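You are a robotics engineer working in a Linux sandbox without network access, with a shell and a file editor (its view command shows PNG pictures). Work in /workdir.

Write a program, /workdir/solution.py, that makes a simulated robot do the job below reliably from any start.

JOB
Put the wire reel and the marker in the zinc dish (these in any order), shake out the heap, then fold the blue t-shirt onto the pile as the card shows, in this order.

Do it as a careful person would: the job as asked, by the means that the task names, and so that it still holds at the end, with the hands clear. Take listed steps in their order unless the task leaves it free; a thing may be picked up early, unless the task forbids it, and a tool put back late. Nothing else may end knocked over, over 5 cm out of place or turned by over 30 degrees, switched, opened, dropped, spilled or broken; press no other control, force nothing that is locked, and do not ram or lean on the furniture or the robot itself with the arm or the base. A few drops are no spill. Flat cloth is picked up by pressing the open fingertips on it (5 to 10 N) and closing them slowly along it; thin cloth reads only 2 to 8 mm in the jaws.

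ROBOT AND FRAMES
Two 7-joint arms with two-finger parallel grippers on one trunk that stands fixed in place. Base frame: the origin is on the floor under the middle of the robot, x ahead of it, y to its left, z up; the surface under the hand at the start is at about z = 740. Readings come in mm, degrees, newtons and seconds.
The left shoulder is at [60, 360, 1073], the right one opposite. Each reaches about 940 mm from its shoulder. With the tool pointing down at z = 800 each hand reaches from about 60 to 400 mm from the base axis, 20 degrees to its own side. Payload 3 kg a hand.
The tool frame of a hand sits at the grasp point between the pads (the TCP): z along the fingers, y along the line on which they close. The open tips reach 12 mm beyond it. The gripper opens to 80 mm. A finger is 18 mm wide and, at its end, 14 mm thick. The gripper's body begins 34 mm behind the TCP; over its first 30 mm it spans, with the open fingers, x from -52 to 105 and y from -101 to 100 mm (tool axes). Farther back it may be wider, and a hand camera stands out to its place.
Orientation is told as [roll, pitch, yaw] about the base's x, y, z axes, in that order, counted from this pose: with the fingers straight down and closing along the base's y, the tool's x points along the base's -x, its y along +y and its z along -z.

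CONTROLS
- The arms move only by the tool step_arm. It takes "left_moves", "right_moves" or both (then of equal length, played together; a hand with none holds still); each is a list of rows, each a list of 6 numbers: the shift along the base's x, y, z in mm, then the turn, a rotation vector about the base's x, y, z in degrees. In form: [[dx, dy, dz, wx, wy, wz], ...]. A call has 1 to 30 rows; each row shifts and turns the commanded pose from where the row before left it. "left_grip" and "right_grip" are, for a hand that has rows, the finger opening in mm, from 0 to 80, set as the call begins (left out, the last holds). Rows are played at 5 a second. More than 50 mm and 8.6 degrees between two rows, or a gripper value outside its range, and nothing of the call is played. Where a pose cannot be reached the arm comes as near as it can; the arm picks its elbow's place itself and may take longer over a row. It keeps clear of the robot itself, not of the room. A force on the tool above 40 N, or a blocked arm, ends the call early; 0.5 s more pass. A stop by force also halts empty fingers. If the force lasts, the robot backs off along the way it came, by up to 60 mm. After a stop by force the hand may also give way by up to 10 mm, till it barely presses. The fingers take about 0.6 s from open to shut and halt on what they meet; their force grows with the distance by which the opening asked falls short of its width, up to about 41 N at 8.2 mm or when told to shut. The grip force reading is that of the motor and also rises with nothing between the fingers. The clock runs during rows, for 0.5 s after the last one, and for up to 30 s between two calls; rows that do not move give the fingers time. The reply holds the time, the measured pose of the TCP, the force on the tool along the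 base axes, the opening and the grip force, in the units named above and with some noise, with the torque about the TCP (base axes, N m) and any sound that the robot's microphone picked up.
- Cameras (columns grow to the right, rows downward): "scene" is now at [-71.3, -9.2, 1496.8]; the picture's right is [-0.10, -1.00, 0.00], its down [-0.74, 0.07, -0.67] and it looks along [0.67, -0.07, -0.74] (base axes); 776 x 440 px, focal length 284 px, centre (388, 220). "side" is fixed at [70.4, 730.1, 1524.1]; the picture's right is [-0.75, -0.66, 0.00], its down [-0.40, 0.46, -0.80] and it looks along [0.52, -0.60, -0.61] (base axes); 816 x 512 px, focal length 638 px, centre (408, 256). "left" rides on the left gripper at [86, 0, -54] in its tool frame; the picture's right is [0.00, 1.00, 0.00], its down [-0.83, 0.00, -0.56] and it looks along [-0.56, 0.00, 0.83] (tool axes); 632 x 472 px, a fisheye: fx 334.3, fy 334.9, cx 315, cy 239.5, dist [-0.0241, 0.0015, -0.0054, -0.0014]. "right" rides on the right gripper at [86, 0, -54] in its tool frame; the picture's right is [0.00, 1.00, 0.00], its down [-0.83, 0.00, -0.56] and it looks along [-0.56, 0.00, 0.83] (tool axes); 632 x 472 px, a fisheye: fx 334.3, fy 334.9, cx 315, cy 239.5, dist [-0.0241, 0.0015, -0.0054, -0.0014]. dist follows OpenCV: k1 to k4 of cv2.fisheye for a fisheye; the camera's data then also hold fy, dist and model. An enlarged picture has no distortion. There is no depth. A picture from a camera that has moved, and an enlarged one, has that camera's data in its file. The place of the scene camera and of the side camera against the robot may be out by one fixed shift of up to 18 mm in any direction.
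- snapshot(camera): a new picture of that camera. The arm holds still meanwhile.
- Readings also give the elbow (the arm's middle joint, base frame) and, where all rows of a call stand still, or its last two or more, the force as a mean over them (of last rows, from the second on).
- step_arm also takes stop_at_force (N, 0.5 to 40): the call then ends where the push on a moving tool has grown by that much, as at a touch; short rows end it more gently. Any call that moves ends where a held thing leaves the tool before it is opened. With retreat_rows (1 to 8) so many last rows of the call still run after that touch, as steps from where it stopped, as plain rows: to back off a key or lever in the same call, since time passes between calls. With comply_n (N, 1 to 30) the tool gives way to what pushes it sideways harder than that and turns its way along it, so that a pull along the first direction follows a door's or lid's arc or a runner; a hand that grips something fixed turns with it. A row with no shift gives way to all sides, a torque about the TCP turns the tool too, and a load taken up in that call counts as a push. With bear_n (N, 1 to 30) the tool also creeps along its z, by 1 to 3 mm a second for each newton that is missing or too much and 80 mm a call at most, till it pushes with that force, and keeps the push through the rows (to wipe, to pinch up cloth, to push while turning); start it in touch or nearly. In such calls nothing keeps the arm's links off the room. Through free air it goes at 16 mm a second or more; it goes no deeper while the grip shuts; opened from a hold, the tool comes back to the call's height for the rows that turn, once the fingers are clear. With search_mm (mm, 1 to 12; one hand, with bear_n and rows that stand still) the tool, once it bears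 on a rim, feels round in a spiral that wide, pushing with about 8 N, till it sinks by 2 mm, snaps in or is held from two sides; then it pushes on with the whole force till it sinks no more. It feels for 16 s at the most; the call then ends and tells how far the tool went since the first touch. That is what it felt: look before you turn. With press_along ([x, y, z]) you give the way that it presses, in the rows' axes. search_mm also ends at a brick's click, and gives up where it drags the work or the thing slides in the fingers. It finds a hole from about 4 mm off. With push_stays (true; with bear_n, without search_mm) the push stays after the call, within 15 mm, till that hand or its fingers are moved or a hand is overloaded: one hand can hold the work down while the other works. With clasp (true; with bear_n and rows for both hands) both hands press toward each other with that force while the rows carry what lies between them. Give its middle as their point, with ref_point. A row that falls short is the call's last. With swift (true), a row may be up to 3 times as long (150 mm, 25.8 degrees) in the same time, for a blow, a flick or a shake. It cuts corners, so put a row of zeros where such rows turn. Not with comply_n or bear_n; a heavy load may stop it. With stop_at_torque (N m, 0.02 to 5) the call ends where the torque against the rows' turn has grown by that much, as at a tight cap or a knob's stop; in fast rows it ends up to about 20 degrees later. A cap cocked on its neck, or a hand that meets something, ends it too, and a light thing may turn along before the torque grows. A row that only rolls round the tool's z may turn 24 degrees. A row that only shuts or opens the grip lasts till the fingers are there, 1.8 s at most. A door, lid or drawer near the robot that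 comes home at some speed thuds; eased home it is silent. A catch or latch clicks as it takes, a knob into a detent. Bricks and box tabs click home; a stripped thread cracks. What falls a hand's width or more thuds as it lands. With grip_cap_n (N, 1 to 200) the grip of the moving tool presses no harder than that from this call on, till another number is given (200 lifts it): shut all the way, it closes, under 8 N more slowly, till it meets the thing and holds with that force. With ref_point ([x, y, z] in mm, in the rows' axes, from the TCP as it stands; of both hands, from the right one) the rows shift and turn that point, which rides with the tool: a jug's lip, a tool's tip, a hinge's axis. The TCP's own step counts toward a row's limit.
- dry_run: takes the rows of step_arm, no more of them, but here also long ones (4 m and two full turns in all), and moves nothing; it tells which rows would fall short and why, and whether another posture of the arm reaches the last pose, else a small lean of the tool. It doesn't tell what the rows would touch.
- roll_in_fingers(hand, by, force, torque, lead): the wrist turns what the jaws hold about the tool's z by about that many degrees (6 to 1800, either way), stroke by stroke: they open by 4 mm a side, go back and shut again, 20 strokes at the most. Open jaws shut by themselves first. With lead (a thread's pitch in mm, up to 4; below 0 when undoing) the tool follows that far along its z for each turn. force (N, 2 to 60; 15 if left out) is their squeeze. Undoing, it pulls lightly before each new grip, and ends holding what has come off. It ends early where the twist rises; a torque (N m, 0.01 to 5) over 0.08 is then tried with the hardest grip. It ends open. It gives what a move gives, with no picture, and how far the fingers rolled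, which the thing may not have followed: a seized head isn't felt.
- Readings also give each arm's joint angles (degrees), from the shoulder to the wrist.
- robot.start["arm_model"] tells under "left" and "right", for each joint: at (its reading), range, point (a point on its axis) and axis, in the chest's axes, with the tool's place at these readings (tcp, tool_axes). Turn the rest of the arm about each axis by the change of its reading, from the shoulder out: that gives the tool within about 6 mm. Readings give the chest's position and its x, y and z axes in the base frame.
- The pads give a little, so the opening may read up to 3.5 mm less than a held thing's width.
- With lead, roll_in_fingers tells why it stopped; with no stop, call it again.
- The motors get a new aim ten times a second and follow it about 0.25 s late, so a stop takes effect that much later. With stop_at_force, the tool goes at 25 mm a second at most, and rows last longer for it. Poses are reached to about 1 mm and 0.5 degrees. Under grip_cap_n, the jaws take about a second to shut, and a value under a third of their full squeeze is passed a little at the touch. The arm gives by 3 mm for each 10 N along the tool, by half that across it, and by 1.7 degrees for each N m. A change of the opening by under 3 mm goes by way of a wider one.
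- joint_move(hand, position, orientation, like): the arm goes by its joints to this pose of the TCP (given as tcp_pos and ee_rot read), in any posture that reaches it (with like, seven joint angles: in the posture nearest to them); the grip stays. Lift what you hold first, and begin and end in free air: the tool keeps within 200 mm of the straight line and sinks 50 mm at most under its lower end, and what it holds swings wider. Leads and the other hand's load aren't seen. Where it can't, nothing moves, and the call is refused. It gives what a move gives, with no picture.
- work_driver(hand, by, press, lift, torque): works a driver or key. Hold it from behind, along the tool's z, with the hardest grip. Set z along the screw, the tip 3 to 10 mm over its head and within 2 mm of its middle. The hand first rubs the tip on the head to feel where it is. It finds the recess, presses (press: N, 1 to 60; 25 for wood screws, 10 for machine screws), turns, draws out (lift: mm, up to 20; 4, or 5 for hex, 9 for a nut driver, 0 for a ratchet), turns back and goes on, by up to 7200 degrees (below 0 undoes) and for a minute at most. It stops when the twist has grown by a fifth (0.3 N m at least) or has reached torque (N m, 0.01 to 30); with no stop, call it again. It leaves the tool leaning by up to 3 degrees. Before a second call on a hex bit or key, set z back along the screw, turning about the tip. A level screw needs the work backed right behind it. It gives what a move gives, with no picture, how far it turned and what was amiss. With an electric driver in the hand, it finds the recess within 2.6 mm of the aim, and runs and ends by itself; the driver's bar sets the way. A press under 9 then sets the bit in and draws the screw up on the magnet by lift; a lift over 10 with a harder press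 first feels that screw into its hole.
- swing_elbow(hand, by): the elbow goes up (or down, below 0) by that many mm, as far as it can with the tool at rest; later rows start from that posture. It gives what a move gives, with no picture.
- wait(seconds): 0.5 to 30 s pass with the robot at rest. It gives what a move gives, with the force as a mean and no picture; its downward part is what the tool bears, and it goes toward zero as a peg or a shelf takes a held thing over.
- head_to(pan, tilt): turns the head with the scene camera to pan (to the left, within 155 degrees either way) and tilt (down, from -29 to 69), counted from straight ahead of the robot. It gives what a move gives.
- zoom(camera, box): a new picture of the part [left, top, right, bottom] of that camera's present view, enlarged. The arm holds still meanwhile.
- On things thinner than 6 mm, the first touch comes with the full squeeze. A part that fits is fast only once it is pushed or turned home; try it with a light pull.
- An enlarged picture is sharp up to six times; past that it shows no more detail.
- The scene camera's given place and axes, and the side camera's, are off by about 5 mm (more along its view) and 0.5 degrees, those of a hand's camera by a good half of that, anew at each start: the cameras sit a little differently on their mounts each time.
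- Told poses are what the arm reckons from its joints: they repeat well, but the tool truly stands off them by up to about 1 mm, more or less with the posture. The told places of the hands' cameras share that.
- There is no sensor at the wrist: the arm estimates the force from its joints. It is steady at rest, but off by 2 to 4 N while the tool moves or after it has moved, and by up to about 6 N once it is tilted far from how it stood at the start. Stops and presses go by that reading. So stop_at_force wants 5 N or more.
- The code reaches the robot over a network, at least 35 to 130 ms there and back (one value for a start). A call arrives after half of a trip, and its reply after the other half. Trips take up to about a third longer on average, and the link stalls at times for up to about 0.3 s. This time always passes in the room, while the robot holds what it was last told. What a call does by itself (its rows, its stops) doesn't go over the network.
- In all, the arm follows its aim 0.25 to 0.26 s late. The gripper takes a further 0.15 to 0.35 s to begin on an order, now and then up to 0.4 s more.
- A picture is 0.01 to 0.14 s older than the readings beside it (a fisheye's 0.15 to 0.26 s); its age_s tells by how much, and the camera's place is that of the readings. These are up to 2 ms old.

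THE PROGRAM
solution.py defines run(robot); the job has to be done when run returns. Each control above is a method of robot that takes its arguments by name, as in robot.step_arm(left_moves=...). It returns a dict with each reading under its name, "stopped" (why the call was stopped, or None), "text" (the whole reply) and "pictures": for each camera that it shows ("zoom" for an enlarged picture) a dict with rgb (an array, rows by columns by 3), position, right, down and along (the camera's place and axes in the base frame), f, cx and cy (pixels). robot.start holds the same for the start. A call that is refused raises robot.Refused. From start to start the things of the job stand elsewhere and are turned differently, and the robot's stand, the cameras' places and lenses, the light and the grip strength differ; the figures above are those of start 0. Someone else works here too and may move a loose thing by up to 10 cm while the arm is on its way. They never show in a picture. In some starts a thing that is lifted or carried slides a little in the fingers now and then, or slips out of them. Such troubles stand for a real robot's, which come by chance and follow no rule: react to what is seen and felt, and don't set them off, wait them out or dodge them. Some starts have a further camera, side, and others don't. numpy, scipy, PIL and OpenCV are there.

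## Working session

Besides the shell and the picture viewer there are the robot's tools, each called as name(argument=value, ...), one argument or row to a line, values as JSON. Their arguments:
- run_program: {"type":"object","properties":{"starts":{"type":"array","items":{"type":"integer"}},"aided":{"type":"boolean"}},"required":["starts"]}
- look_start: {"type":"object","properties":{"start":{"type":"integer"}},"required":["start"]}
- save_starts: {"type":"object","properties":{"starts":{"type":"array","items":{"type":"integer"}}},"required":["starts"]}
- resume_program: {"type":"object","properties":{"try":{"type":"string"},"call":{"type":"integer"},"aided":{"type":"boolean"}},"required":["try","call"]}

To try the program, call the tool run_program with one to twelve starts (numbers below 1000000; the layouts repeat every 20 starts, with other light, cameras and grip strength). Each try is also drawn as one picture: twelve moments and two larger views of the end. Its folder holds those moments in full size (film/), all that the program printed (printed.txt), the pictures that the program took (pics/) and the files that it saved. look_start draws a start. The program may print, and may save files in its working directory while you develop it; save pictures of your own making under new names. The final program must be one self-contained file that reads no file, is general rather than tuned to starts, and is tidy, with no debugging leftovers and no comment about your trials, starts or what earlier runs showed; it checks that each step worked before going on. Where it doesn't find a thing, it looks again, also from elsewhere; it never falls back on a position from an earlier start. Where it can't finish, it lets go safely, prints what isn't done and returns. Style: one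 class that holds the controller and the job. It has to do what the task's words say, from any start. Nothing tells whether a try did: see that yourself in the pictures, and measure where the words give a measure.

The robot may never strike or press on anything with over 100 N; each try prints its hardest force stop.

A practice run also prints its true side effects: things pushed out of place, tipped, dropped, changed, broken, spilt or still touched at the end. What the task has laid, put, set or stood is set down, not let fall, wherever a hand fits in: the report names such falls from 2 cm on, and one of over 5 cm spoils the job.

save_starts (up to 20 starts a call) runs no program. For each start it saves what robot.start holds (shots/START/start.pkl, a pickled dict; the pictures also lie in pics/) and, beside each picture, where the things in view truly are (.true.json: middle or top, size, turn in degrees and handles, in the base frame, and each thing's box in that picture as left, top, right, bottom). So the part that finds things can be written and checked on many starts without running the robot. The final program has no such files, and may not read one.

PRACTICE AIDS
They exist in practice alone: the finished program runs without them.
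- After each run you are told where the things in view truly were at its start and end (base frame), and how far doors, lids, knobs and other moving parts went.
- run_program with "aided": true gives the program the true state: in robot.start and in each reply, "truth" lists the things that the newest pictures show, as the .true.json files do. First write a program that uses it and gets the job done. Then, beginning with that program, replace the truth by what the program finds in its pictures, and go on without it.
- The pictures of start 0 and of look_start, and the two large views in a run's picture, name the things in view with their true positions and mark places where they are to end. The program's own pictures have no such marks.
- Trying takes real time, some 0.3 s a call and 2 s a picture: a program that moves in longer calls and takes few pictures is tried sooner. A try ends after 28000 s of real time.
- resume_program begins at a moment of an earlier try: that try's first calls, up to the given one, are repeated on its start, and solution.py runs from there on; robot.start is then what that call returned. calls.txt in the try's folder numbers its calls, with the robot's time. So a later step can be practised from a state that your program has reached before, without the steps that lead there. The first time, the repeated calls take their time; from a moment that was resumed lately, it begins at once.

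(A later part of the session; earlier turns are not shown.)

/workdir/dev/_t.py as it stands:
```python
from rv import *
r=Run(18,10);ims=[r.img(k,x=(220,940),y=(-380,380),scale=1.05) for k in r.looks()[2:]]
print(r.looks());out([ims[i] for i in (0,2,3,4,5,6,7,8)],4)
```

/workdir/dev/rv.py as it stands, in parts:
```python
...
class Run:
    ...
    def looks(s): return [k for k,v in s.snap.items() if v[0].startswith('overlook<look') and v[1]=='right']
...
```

```bash
cd /workdir/dev; cat p/e_fold.py p/z_debug.py expE.py mk.sh rv.py t.sh dig.py
```

```text
    # ---- folding ----

    def turn_over(self, frame, moves, closing):
        """Pinches the shirt at a place (u, v) for each hand, carries it over in an arc to a second place and sets it down."""
        ends = {hand: place(frame, move) for hand, move in moves.items()}
        poses = {hand: self.aim(hand, start, TABLE, self.yaw_for(hand, start, frame[2] + closing)) for hand, (start, _) in ends.items()}
        if not self.pinch(poses, self.fold_opening):
            self.let_go(moves)
            return False
        arcs = {}
        for hand, (start, goal) in ends.items():
            height = 0.36 * np.linalg.norm(goal - start)
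            arcs[hand] = [self.aim(hand, start + (goal - start) * (1 - np.cos(t)) / 2, TABLE + 20 + height * np.sin(t) ** 0.8)
                          for t in np.linspace(0, 3.1415, 9)[1:]]
            arcs[hand][-1][2] = TABLE + 8 + self.tip_drop(arcs[hand][-1], 10)
        self.carry(arcs, 70)
        self.let_go(moves, self.fold_opening - 6)
        return True

    @staticmethod
    def widths(mask, frame, side):
        """For places down the shirt, their v and how far out the cloth reaches there on one side."""
        spots = np.stack(np.meshgrid(side * np.arange(0, 420, 2.), np.arange(50, SHIRT_LENGTH, 10.)), -1)
        covered = lookup(mask.astype(float), place(frame, spots)) > 0.5
        return spots[:, 0, 1], (covered * np.abs(spots[..., 0])).max(1)

    def fold_sides(self, frame):
        """Folds in the corners of the hem and the sleeves, then whatever still sticks out."""
        def inward(hand, u, v):
            return np.array([(u, v), (FOLDED_WIDTH - self.slack - u, v)]) * [SIDE[hand], 1]

        for step in self.script:
            mask, moves = self.look(), {}
            for hand, at_v in step.items():
                v, u = self.widths(mask, frame, SIDE[hand])
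                at = np.argmax((u - 0.6 * np.abs(v - at_v)) * (v < 340)) if at_v < 300 else np.abs(v - at_v).argmin()
                if u[at] > FOLDED_WIDTH / 2 + 18:
                    moves[hand] = inward(hand, u[at] - 14, v[at])
            P('   fold', *moves.values())
            if moves:
                self.turn_over(frame, moves, self.fold_closing)
        for _ in range(self.tucks):
            mask, moves = self.look(), {}
            for hand in HANDS:
                v, u = self.widths(mask, frame, SIDE[hand])
                P('   widths', hand, u[::4])
                if u.max() > FOLDED_WIDTH / 2 + 18:
                    at = np.argmax(ndimage.gaussian_filter1d(u, 1.5))
                    moves[hand] = inward(hand, u[at] - 12, min(v[at], self.hem_v))
            if not moves:
                return
            for hand, move in moves.items():
                self.turn_over(frame, {hand: move}, self.fold_closing)

    def fold_hem(self, frame):
        """Folds the hem up to the shoulders. Gives how long the packet then is."""
        spots = unplace(frame, GRID[self.look()])
        hem = np.percentile(spots[np.abs(spots[:, 0]) < 110, 1], 99) - 12
        self.turn_over(frame, {hand: [(92 * SIDE[hand], hem), (92 * SIDE[hand], 2 * FOLDED_LENGTH - 10 - hem)] for hand in HANDS}, 0)
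        spots = unplace(frame, GRID[self.look(TABLE + 10)])
        P('   packet', hem, spots.min(0), spots.max(0))
        return np.percentile(spots[np.abs(spots[:, 0]) < 110, 1], 99.5)

    # ---- the pile ----

    def measure_pile(self, z=PILE_TOP - 3):
        """Notes where the pile is, as seen from straight above it."""
        for height in (1200, 1260):
            blueness = self.top_view([self.peek('right', self.pile[0], height)], z)[1]
            found = find_pile(blueness * (GRID[..., 1] < self.lane - FOLDED_WIDTH / 2 - 20))
            if found:
                P('   pile', *found)
                self.pile = found
                return found[0]
        raise Failed('the pile is not in sight')

    def shove(self, y, **options):
        """Moves the right hand across to y against the pile, going on where the pile's rocking stops it."""
        for _ in range(8):
            if self.move({'right': [self.pose('right') + [0, y - self.pose('right')[1], 0, 0, 0, 0]]}, 10, **options):
                return
            if options:
                self.stand(['right'], 4, **options)

    def pull_pile(self, y):
        """Slides the pile toward the middle of the table under the fingertips, till both hands reach it."""
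        for _ in range(6):
            middle = self.measure_pile()
            if middle[1] > y - 25:
                return
            pose = self.aim('right', middle + [10, 0], PILE_TOP + 24, 0, (-20, 0))
            self.move({'right': [pose + [0, 0, 120, 0, 0, 0], pose]}, 100, 70)
            self.stand(['right'], 8, bear_n=18, press_along=[0, 0, -1])
            self.shove(y + 8, bear_n=18, press_along=[0, 0, -1])
            self.pile = (self.pose('right')[:2] + middle) / 2, *self.pile[1:]
            self.move({'right': [self.raised('right', 120)]})
        raise Failed('the pile could not be pulled into reach')

    def push_pile(self, y, z):
        """Pushes the pile back to its place by its side."""
        for _ in range(6):
            middle = self.measure_pile(z)
            if middle[1] < y + 15:
                return
            pose = self.aim('right', middle + [10, PILE_SIZE[1] / 2 + 38], TABLE + 16, 90, (0, -30))
            self.move({'right': [pose + [0, 0, 190, 0, 0, 0], pose + [0, 0, 30, 0, 0, 0]]}, 100, 78)
            self.move({'right': [pose]}, 15)
            self.shove(pose[1] + y - middle[1] - 17)
            self.pile = middle + [0, min(0, self.pose('right')[1] - pose[1] + 20)], *self.pile[1:]
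            self.move({'right': [self.pose('right') + [0, 30, up, 0, 0, 0] for up in (0, 150)]})
        raise Failed('the pile is not back in its place')

    def onto_pile(self, frame, length):
        """Takes the packet by its fold and lays it over on the pile, collar first."""
        turn = wrap(-frame[2], 180)
        if not self.pinch_mirrored(frame, (92, length - 8), 0, turn, 50):
            return False
        near, y, x = box(*self.pile)[:, 0].min(), self.pile[0][1], self.pose('left')[0]
        self.sweep(184, [(x - 10, frame[1], 850, -turn), (x - 80, frame[1], 1020, 0), (x - 170, frame[1], PILE_TOP + length + 50, 0)], 70)
        self.lay(length, near + length + 35, near + 20, y, surface=PILE_TOP, hover=26)
        return True


import time
LOG=open('log.txt','w',buffering=1)
def P(*a): print(*[np.round(x).astype(int).tolist() if isinstance(x,np.ndarray) else round(x,2) if isinstance(x,float) else x for x in a],file=LOG)
class Spy:
    def __init__(s,robot): s.r=robot;s.start=robot.start;s.Refused=robot.Refused;s.t0=time.time();s.n=0;s.truth=robot.start.get('truth');s.last=None;s.cap=4200
    def __getattr__(s,name):
        def f(**k):
            import sys
            fr=sys._getframe(1);st=[]
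            while fr and len(st)<3:
                if fr.f_code.co_name not in('call','move','stand','snapshot','<listcomp>','<dictcomp>','run','<module>','_run_code','_run_module_as_main'): st.append(fr.f_code.co_name)
                fr=fr.f_back
            if time.time()-s.t0>s.cap: raise TimeoutError
            o=getattr(s.r,name)(**k);s.n+=1
            hs=[h for h in HANDS if h+'_moves' in k or k.get('hand')==h];I=lambda v:','.join('%d'%round(x) for x in v)
            P(f"#{s.n} t{o.get('time_s',0):.1f}|{time.time()-s.t0:.0f} {'<'.join(st[:2])} {name if name!='step_arm' else len(k[hs[0]+'_moves'])} {k.get('camera','')}",*[f"{h[0]}:{I(o[h+'_tcp_pos'])} F{I(o[h+'_wrist_force'])} w{o[h+'_gripper_width']} r[{I(o[h+'_ee_rot'])}] q[{I(o[h+'_joint angles'])}]" for h in hs])
            ex=[l for l in o['text'].split('\n') if l and not l.startswith(('time_s','left_','right_','chest','head','left joints','right joints','stops so far'))]
            if ex and name not in('snapshot','zoom'): P('     !',' / '.join(ex)[:330])
            if 'truth' in o:
                s.truth=o['truth'];t=s.thing('blue t-shirt')
                if t and name in('snapshot','zoom'):
                    line='     shirt %s top %d open %.2f'%(' '.join(I(c) for c in t['own_corners']+[t['neck']]),t['top_z'],t['lies_open'])
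                    if line!=s.last: P(line)
                    s.last=line
            return o
        return f
    def thing(s,n):
        T=[t for t in s.truth or [] if t['name']==n]
        return max(T,key=lambda t:t.get('centre',[0,0,0])[2]) if T else None
def setup(j,k):
    j.first=HANDS[k%2];j.rounds=4;j.turns=8;j.fold_opening=36;j.slack=6;j.hem_v=640;j.tucks=1
    j.holdings=[[(200,0)],[(170,0)],[(215,0)],[(140,0)],[(250,0)],[(200,25)]][(k+k//6)%6]
    j.fold_closing=(0,90)[k//2%2]
    j.script=[[dict(left=640),dict(right=640),dict(left=230),dict(right=230)],[dict(left=640),dict(right=640,left=200),dict(right=200)],[dict(left=230,right=640),dict(left=640,right=230)]][k%3]
    P('VAR',j.first,j.holdings,j.fold_closing,j.script)
def run(robot):
    r=Spy(robot);j=Job(r);st=KEY[tuple(robot.start['left_tcp_pos'])]
    setup(j,[1,7,15,17,0,8,2,3,5,10,18,4].index(st))
    try:
        j.survey(j.clear_table())
        F=j.shake_out();P('FLAT',F)
        j.fold_sides(F);L=j.fold_hem(F);r.cap+=600
        y=j.measure_pile()[1];j.pull_pile(j.lane-370 if j.lane>-30 else -410)
        j.onto_pile(F,L);j.look();j.push_pile(y,795);j.rest()
    except Failed as e: P('FAILED',e)
    except TimeoutError: P('TIMEOUT')
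#!/bin/bash
# job + logging + what comes on stdin
cat /workdir/dev/p/[a-y]_*.py /workdir/dev/p/z_debug.py - > /workdir/solution.py
"""pictures of a real run by call number"""
import sys,re,glob;sys.path.insert(0,'/workdir/dev/sim');sys.path.insert(0,'/workdir/dev')
from ex import *
from cam import load as _load
def ld(p):
    c=_load(p)
    if 'dist' in c: c['dist']=np.array(c['dist'])
    return c
class Run:
    def __init__(s,n,st=None):
        s.d=f'/workdir/runs/{n:03d}_start{st}' if st is not None else '/workdir/runs/'+n;s.L=open(s.d+'/log.txt').read().split('\n');s.snap={};s.truth={};cnt={};t=None;s.st=st
        for i,l in enumerate(s.L):
            m=re.match(r'#(\d+) \S+ (\S*) snapshot (\w+)',l)
            if m:
                P=[p for p in sorted(glob.glob(f'{s.d}/pics/*_{m[3]}.png')) if '/000_' not in p];k=cnt.get(m[3],0);cnt[m[3]]=k+1
                if k<len(P): s.snap[int(m[1])]=(m[2],m[3],P[k])
                if s.L[i+1].startswith('     shirt'): t=np.array([x.split(',') for x in s.L[i+1].split()[1:6]],float)
                s.truth[int(m[1])]=t
    def looks(s): return [k for k,v in s.snap.items() if v[0].startswith('overlook<look') and v[1]=='right']
    def pics(s,k): return [ld(s.snap[j][2]) for j in ((k-1,k) if s.snap[k][0].startswith('overlook') else (k,))]
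    def top(s,k,z=743): return Job.top_view(s.pics(k),z)
    def img(s,k,x=(200,960),y=(-450,450),scale=1,z=743,marks=True,pts=()):
        c,b=s.top(k,z);c=c*(135/np.median(c[(abs(b)<.1)&(c[...,0]>5),0]));im=(255*np.clip(c[:,:,::-1]/200.,0,1)**.62).astype(np.uint8)
        a,b_=to_cells([x[0],y[0]]).astype(int),to_cells([x[1],y[1]]).astype(int);im=np.ascontiguousarray(im[a[0]:b_[0],a[1]:b_[1]][::-1,::-1]);im=cv2.resize(im,None,fx=scale,fy=scale,interpolation=cv2.INTER_CUBIC if scale>1 else cv2.INTER_AREA)
        f=lambda p:(int((y[1]-p[1])/CELL*scale),int((x[1]-p[0])/CELL*scale))
        if marks and s.truth[k] is not None:
            for p,col in zip(s.truth[k],[(0,255,0)]*2+[(0,255,255)]*2+[(0,0,255)]): cv2.circle(im,f(p),2,col,-1)
        for p in pts: cv2.drawMarker(im,f(p),(255,0,255),0,7,1)
        cv2.putText(im,f'{s.st}#{k}',(2,12),0,.45,(0,0,0),1);return im
def out(ims,cols,name='a'): cv2.imwrite(f'/workdir/dev/out/{name}.png',sheet(ims,cols))
#!/bin/bash
cd /workdir/dev; (echo "from rv import *"; cat) > /workdir/dev/_t.py; OMP_NUM_THREADS=1 python3 _t.py
import re,sys
for s in sys.argv[2:]:
    L=open(f'/workdir/runs/{sys.argv[1]}_start{s}/log.txt').read().split('\n');print('==',s,L[0][4:40]);t='';o=''
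    for l in L[1:]:
        m=re.match(r'#(\d+) t([\d.]+)\|(\d+) (\S+) (\S+)',l)
        if m:
            t=f'#{m[1]}|{m[3]}';w=re.findall(r' w([\d.]+)',l)
            if m[4].startswith(('take_lowest','grab_heap','pinch')) and m[5]=='1' and float(w[0])<30 : o+=' w'+'/'.join(w)
            continue
        if l.startswith('   lowest'): x=re.findall(r'-?[\d.]+',l);o+=f' low{x[3]}({float(x[4]):.0f})'
        elif l.startswith('   diagonal'): x=l.split();o+=f' D{float(x[1]):.0f}/{int(x[2])//1000}'
        elif l.startswith('   fits'): x=re.sub(r', ',',',l).split();o+=f'\n {t} A{int(x[1])//1000} p{x[2]} c{x[4]}{x[5]} h{x[8]} b{x[10]}{x[11]}'
        elif l.startswith('     !'): o+=' !'+re.sub(r'the readings.*|; the comm.*|stopped in row|the ','',l[7:])[:40]
        elif not l.startswith(('     shirt','   thing','   sag')): o+=' '+l.strip().replace(', ',',')[:110]
    print(o[1:])
```

```bash
cd /workdir/dev; python3 dig.py 018 10; ./t.sh <<'E'
r=Run(18,10);print(r.looks())
ks=[k for k in r.looks() if k>=85]
out([r.img(k,scale=1.3) for k in ks],4)
E
```

```text
== 10 right [(250, 0)] 0 [{'left': 640}, {
! 8 (right hand): force on tool changed b ! 8 (right hand): force on tool changed b
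 #39|88 A40 p0 c[505,56,-83]12.2 h25.0 b[-700,-1226,-387]25.0 w5.2 low1279(0) w2.6 low927(11) w3.7 D688/193
 #76|1236 A222 p470 c[650,218,223]1.6 h12.5 b[103,-222,37]17.5 w2.2/5.9 shoulders 250 0 -43 293256 479
 #90|1663 A281 p0 c[315,134,-5]9.6 h5.9 b[214,-3,-1]9.0 FLAT [214,-3,-1] fold [[208,640],[66,640]] w0.0 fold [[-228,640],[-46,640]] w0.0 fold [[294,200],[-20,200]] w3.0 fold [[-298,190],[24,190]] w3.3 widths left [0,0,84,98,102,104,106,110,114,114,114,116,134,168,196,164] widths right [0,0,106,124,128,130,132,134,126,146,176,200,216,232,240,132] w0.0 w0.0 w0.0/0.0 packet 651.06 [-241,115] [194,663] pile [463,-580] [342,270] 0.0 pile [462,-580] [341,272] 0.57 ! 4 (right hand): force on tool passed it pile [465,-375] [340,270] 0.0 w0.0/0.0 pile [460,-375] [328,260] 0.0 pile [463,-581] [327,261] 2.02 
[39, 76, 90, 98, 106, 115, 124, 137, 145, 165]
```

View /workdir/dev/out/a.png

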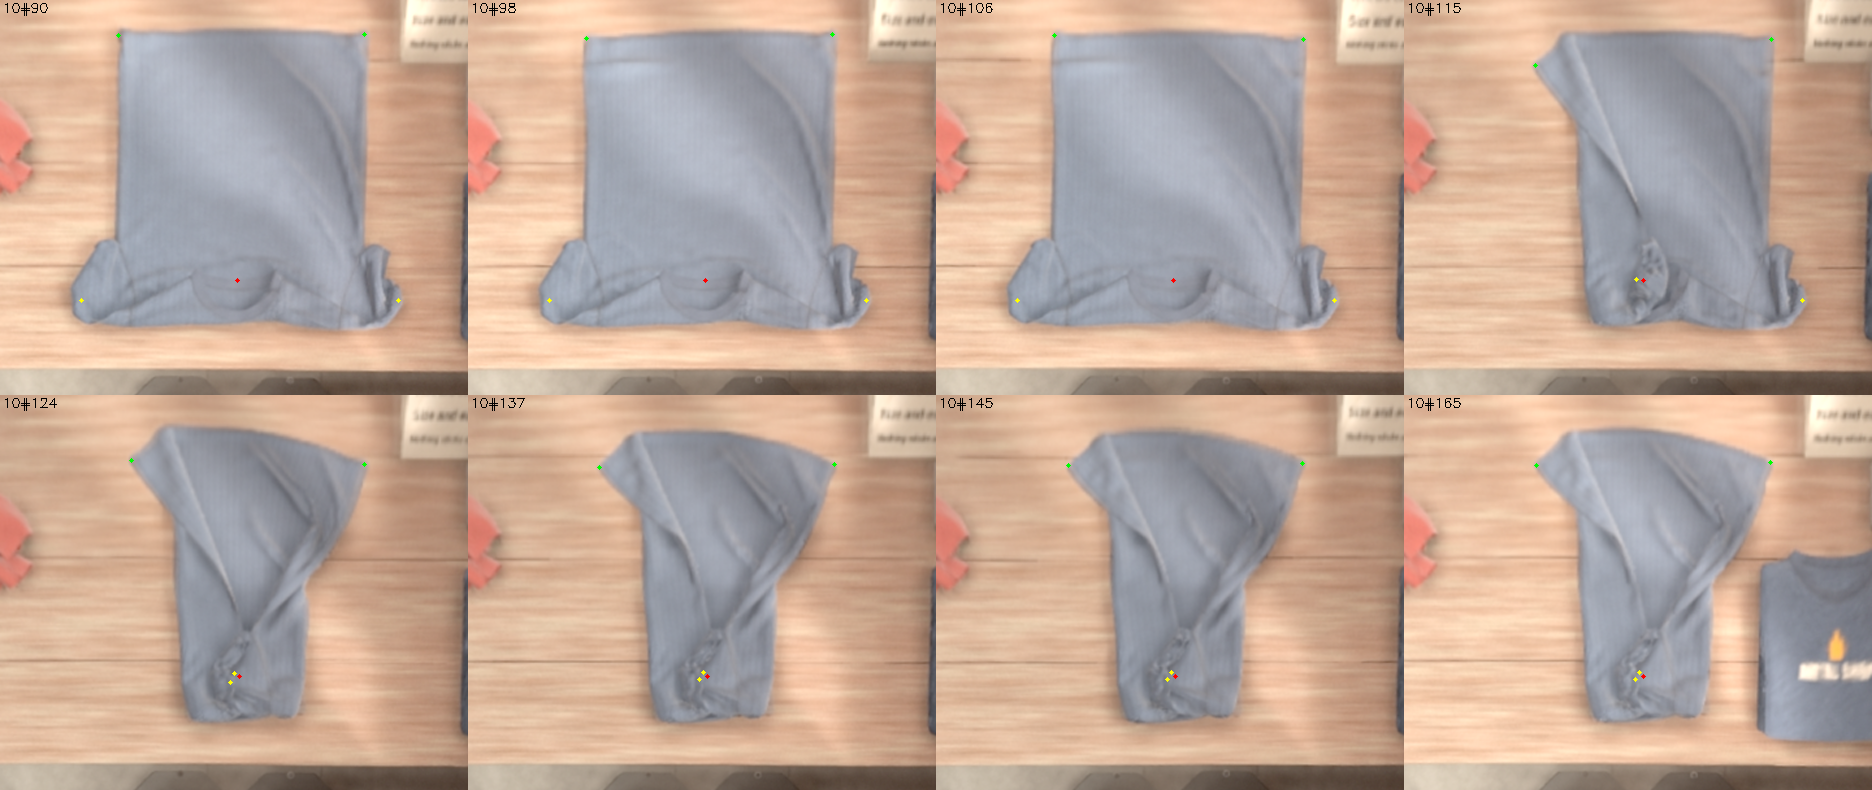

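```bash
cd /workdir; ls runs | tr '\n' ' '; echo; sed -n '/^#90 /,/^#125 /p' runs/018_start10/log.txt | cut -c1-210; tail -3 runs/018_start10/log.txt | cut -c1-200
```

```text
002_start3 003_start3 004_start0 004_start1 004_start2 004_start4 005_start1 006_start1 006_start2 007_start1 007_start10 007_start11 007_start12 007_start13 007_start14 007_start15 007_start2 007_start3 007_start5 007_start6 007_start7 008_start1 008_start10 008_start11 008_start12 008_start13 008_start14 008_start2 008_start3 008_start4 008_start5 008_start6 008_start7 009_start1 009_start2 009_start7 010_start0 010_start1 010_start10 010_start11 010_start2 010_start3 010_start4 010_start5 010_start6 010_start7 010_start8 010_start9 011_start1 012_start0 012_start1 012_start11 012_start2 012_start3 012_start4 012_start5 012_start6 012_start8 012_start9 013_start0 013_start1 013_start2 013_start3 013_start4 014_start0 014_start1 014_start2 014_start3 015_start0 015_start1 015_start13 015_start19 015_start2 015_start3 015_start4 015_start6 016_start1 016_start10 016_start11 016_start4 016_start5 016_start7 016_start8 016_start9 017_start0 017_start1 017_start10 017_start15 017_start17 017_start18 017_start2 017_start3 017_start4 017_start5 017_start7 017_start8 018_start0 018_start1 018_start10 018_start15 018_start17 018_start18 018_start2 018_start3 018_start4 018_start5 018_start7 018_start8 
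#90 t0.0|1663 overlook<look snapshot right
   fits 281544 0 collar [315, 134, -5] 9.6 hem [214, -24, 0] 5.9 body [214, -3, -1] 9.0
FLAT [214, -3, -1]
   fold [[208, 640], [66, 640]]
#91 t147.4|1673 pinch<turn_over 8  l:856,198,768 F-1,1,-1 w36.3 r[16,-3,-91] q[6,67,8,63,-11,35,-74]
#92 t148.4|1686 pinch<turn_over 2  l:858,197,763 F-1,0,0 w36.3 r[16,-3,-91] q[6,68,8,62,-11,35,-74]
#93 t150.7|1713 pinch<turn_over 1  l:860,197,758 F0,0,6 w0.0 r[16,-3,-91] q[6,69,8,60,-11,36,-74]
#94 t152.8|1737 let_go<turn_over 1  l:862,198,763 F-1,2,8 w39.2 r[16,-3,-91] q[6,69,8,59,-11,36,-74]
#95 t153.9|1747 let_go<turn_over 1  l:860,197,845 F-2,0,-2 w40.0 r[14,-3,-91] q[6,60,9,64,-11,43,-75]
#96 t156.4|1750 rest<overlook 8  l:330,210,1399 F0,1,1 w79.9 r[0,0,0] q[4,-34,13,100,8,113,18] r:330,-210,1400 F0,0,1 w79.9 r[0,0,0] q[-17,-38,23,100,16,116,8]
#97 t0.0|1753 overlook<look snapshot left
     shirt 886,223,742 893,-251,747 383,-316,752 383,293,741 421,-7,746 top 778 open 0.82
#98 t0.0|1755 overlook<look snapshot right
   fold [[-228, 640], [-46, 640]]
#99 t159.2|1762 pinch<turn_over 8  r:852,-238,766 F0,-1,1 w35.5 r[-14,-2,90] q[-4,67,19,65,-27,38,-68]
#100 t160.3|1772 pinch<turn_over 2  r:852,-237,762 F-2,0,2 w35.5 r[-14,-2,90] q[-4,68,19,64,-27,38,-68]
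#101 t162.3|1794 pinch<turn_over 1  r:855,-237,757 F-1,-2,6 w0.0 r[-14,-2,90] q[-4,69,19,63,-26,38,-69]
#102 t164.0|1813 let_go<turn_over 1  r:856,-237,762 F2,0,6 w39.2 r[-14,-2,90] q[-4,69,19,62,-26,39,-69]
#103 t164.9|1822 let_go<turn_over 1  r:854,-237,841 F0,-1,0 w40.0 r[-12,-2,89] q[-5,60,21,66,-24,46,-69]
#104 t167.3|1826 rest<overlook 8  l:328,211,1400 F-3,1,0 w79.9 r[0,0,0] q[4,-34,13,100,8,114,18] r:329,-209,1404 F-2,0,0 w79.9 r[0,0,0] q[-16,-38,23,99,15,116,9]
#105 t0.0|1828 overlook<look snapshot left
     shirt 891,222,742 885,-256,745 383,-316,752 383,293,741 421,-7,746 top 778 open 0.82
#106 t0.0|1830 overlook<look snapshot right
   fold [[294, 200], [-20, 200]]
#107 t169.8|1837 pinch<turn_over 7  l:418,289,761 F-2,0,2 w35.9 r[0,0,-90] q[18,18,-2,159,19,3,-93]
#108 t170.8|1848 pinch<turn_over 2  l:418,289,758 F-2,0,2 w35.9 r[0,0,-90] q[18,19,-2,158,19,3,-93]
#109 t172.7|1872 pinch<turn_over 1  l:418,288,757 F-4,0,7 w3.0 r[0,0,-90] q[17,19,-1,158,19,3,-94]
#110 t174.9|1903 carry<turn_over 8  l:415,-27,762 F-3,6,15 w2.6 r[0,0,-90] q[51,30,-3,130,4,19,-45]
#111 t177.8|1939 let_go<turn_over 1  l:414,-29,766 F-3,1,0 w29.6 r[0,0,-90] q[51,30,-3,130,3,20,-45]
#112 t178.6|1949 let_go<turn_over 1  l:414,-25,848 F-3,1,-1 w29.6 r[0,0,-90] q[51,18,-3,133,2,29,-44]
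#113 t180.8|1961 rest<overlook 7  l:329,210,1400 F0,0,2 w79.9 r[0,0,0] q[33,-33,-2,100,-1,113,31] r:329,-209,1400 F-1,0,0 w79.9 r[0,0,0] q[-16,-38,23,99,15,116,9]
#114 t0.0|1963 overlook<look snapshot left
     shirt 834,198,742 885,-256,745 383,-316,752 423,3,765 421,-11,746 top 791 open 0.64
#115 t0.0|1965 overlook<look snapshot right
   fold [[-298, 190], [24, 190]]
#116 t183.3|1972 pinch<turn_over 7  r:401,-303,760 F-1,1,0 w35.5 r[0,0,90] q[5,17,1,162,-13,1,-71]
#117 t184.3|1982 pinch<turn_over 2  r:401,-303,756 F-1,-2,3 w35.5 r[0,0,90] q[6,18,0,162,-13,0,-71]
#118 t186.5|2010 pinch<turn_over 1  r:402,-303,756 F-2,0,8 w3.3 r[0,0,89] q[5,18,1,162,-13,0,-71]
#119 t188.8|2045 carry<turn_over 8  r:405,20,763 F0,-3,18 w3.3 r[0,0,89] q[28,31,17,131,-26,21,-23]
#120 t195.9|2159 let_go<turn_over 1  r:405,21,768 F1,1,2 w30.3 r[0,0,89] q[27,30,18,131,-25,21,-24]
#121 t196.9|2174 let_go<turn_over 1  r:404,18,848 F-1,0,-1 w30.3 r[0,0,89] q[20,18,26,135,-16,30,-30]
#122 t199.0|2185 rest<overlook 7  l:330,210,1400 F-1,1,1 w79.9 r[0,0,0] q[33,-33,-2,100,-1,113,31] r:329,-210,1401 F-1,0,1 w79.9 r[0,0,0] q[-1,-36,15,100,10,113,16]
#123 t0.0|2188 overlook<look snapshot left
     shirt 834,198,742 827,-251,745 408,7,781 424,0,758 419,-11,745 top 800 open 0.48
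#124 t0.0|2190 overlook<look snapshot right
   widths left [0, 0, 84, 98, 102, 104, 106, 110, 114, 114, 114, 116, 134, 168, 196, 164]
   widths right [0, 0, 106, 124, 128, 130, 132, 134, 126, 146, 176, 200, 216, 232, 240, 132]
#125 t201.7|2195 pinch<turn_over 8  l:826,174,766 F-3,3,0 w35.5 r[10,-2,-91] q[21,64,-10,66,14,41,-84]
#173 t0.0|2616 peek<measure_pile snapshot right
   pile [463, -581] [327, 261] 2.02
#174 t277.9|2618 rest 6  l:332,210,1398 F-3,1,1 w79.9 r[0,0,0] q[35,-33,-3,100,-2,112,31] r:330,-210,1400 F1,0,0 w79.9 r[0,0,0] q[17,-33,6,100,4,113,24]
```

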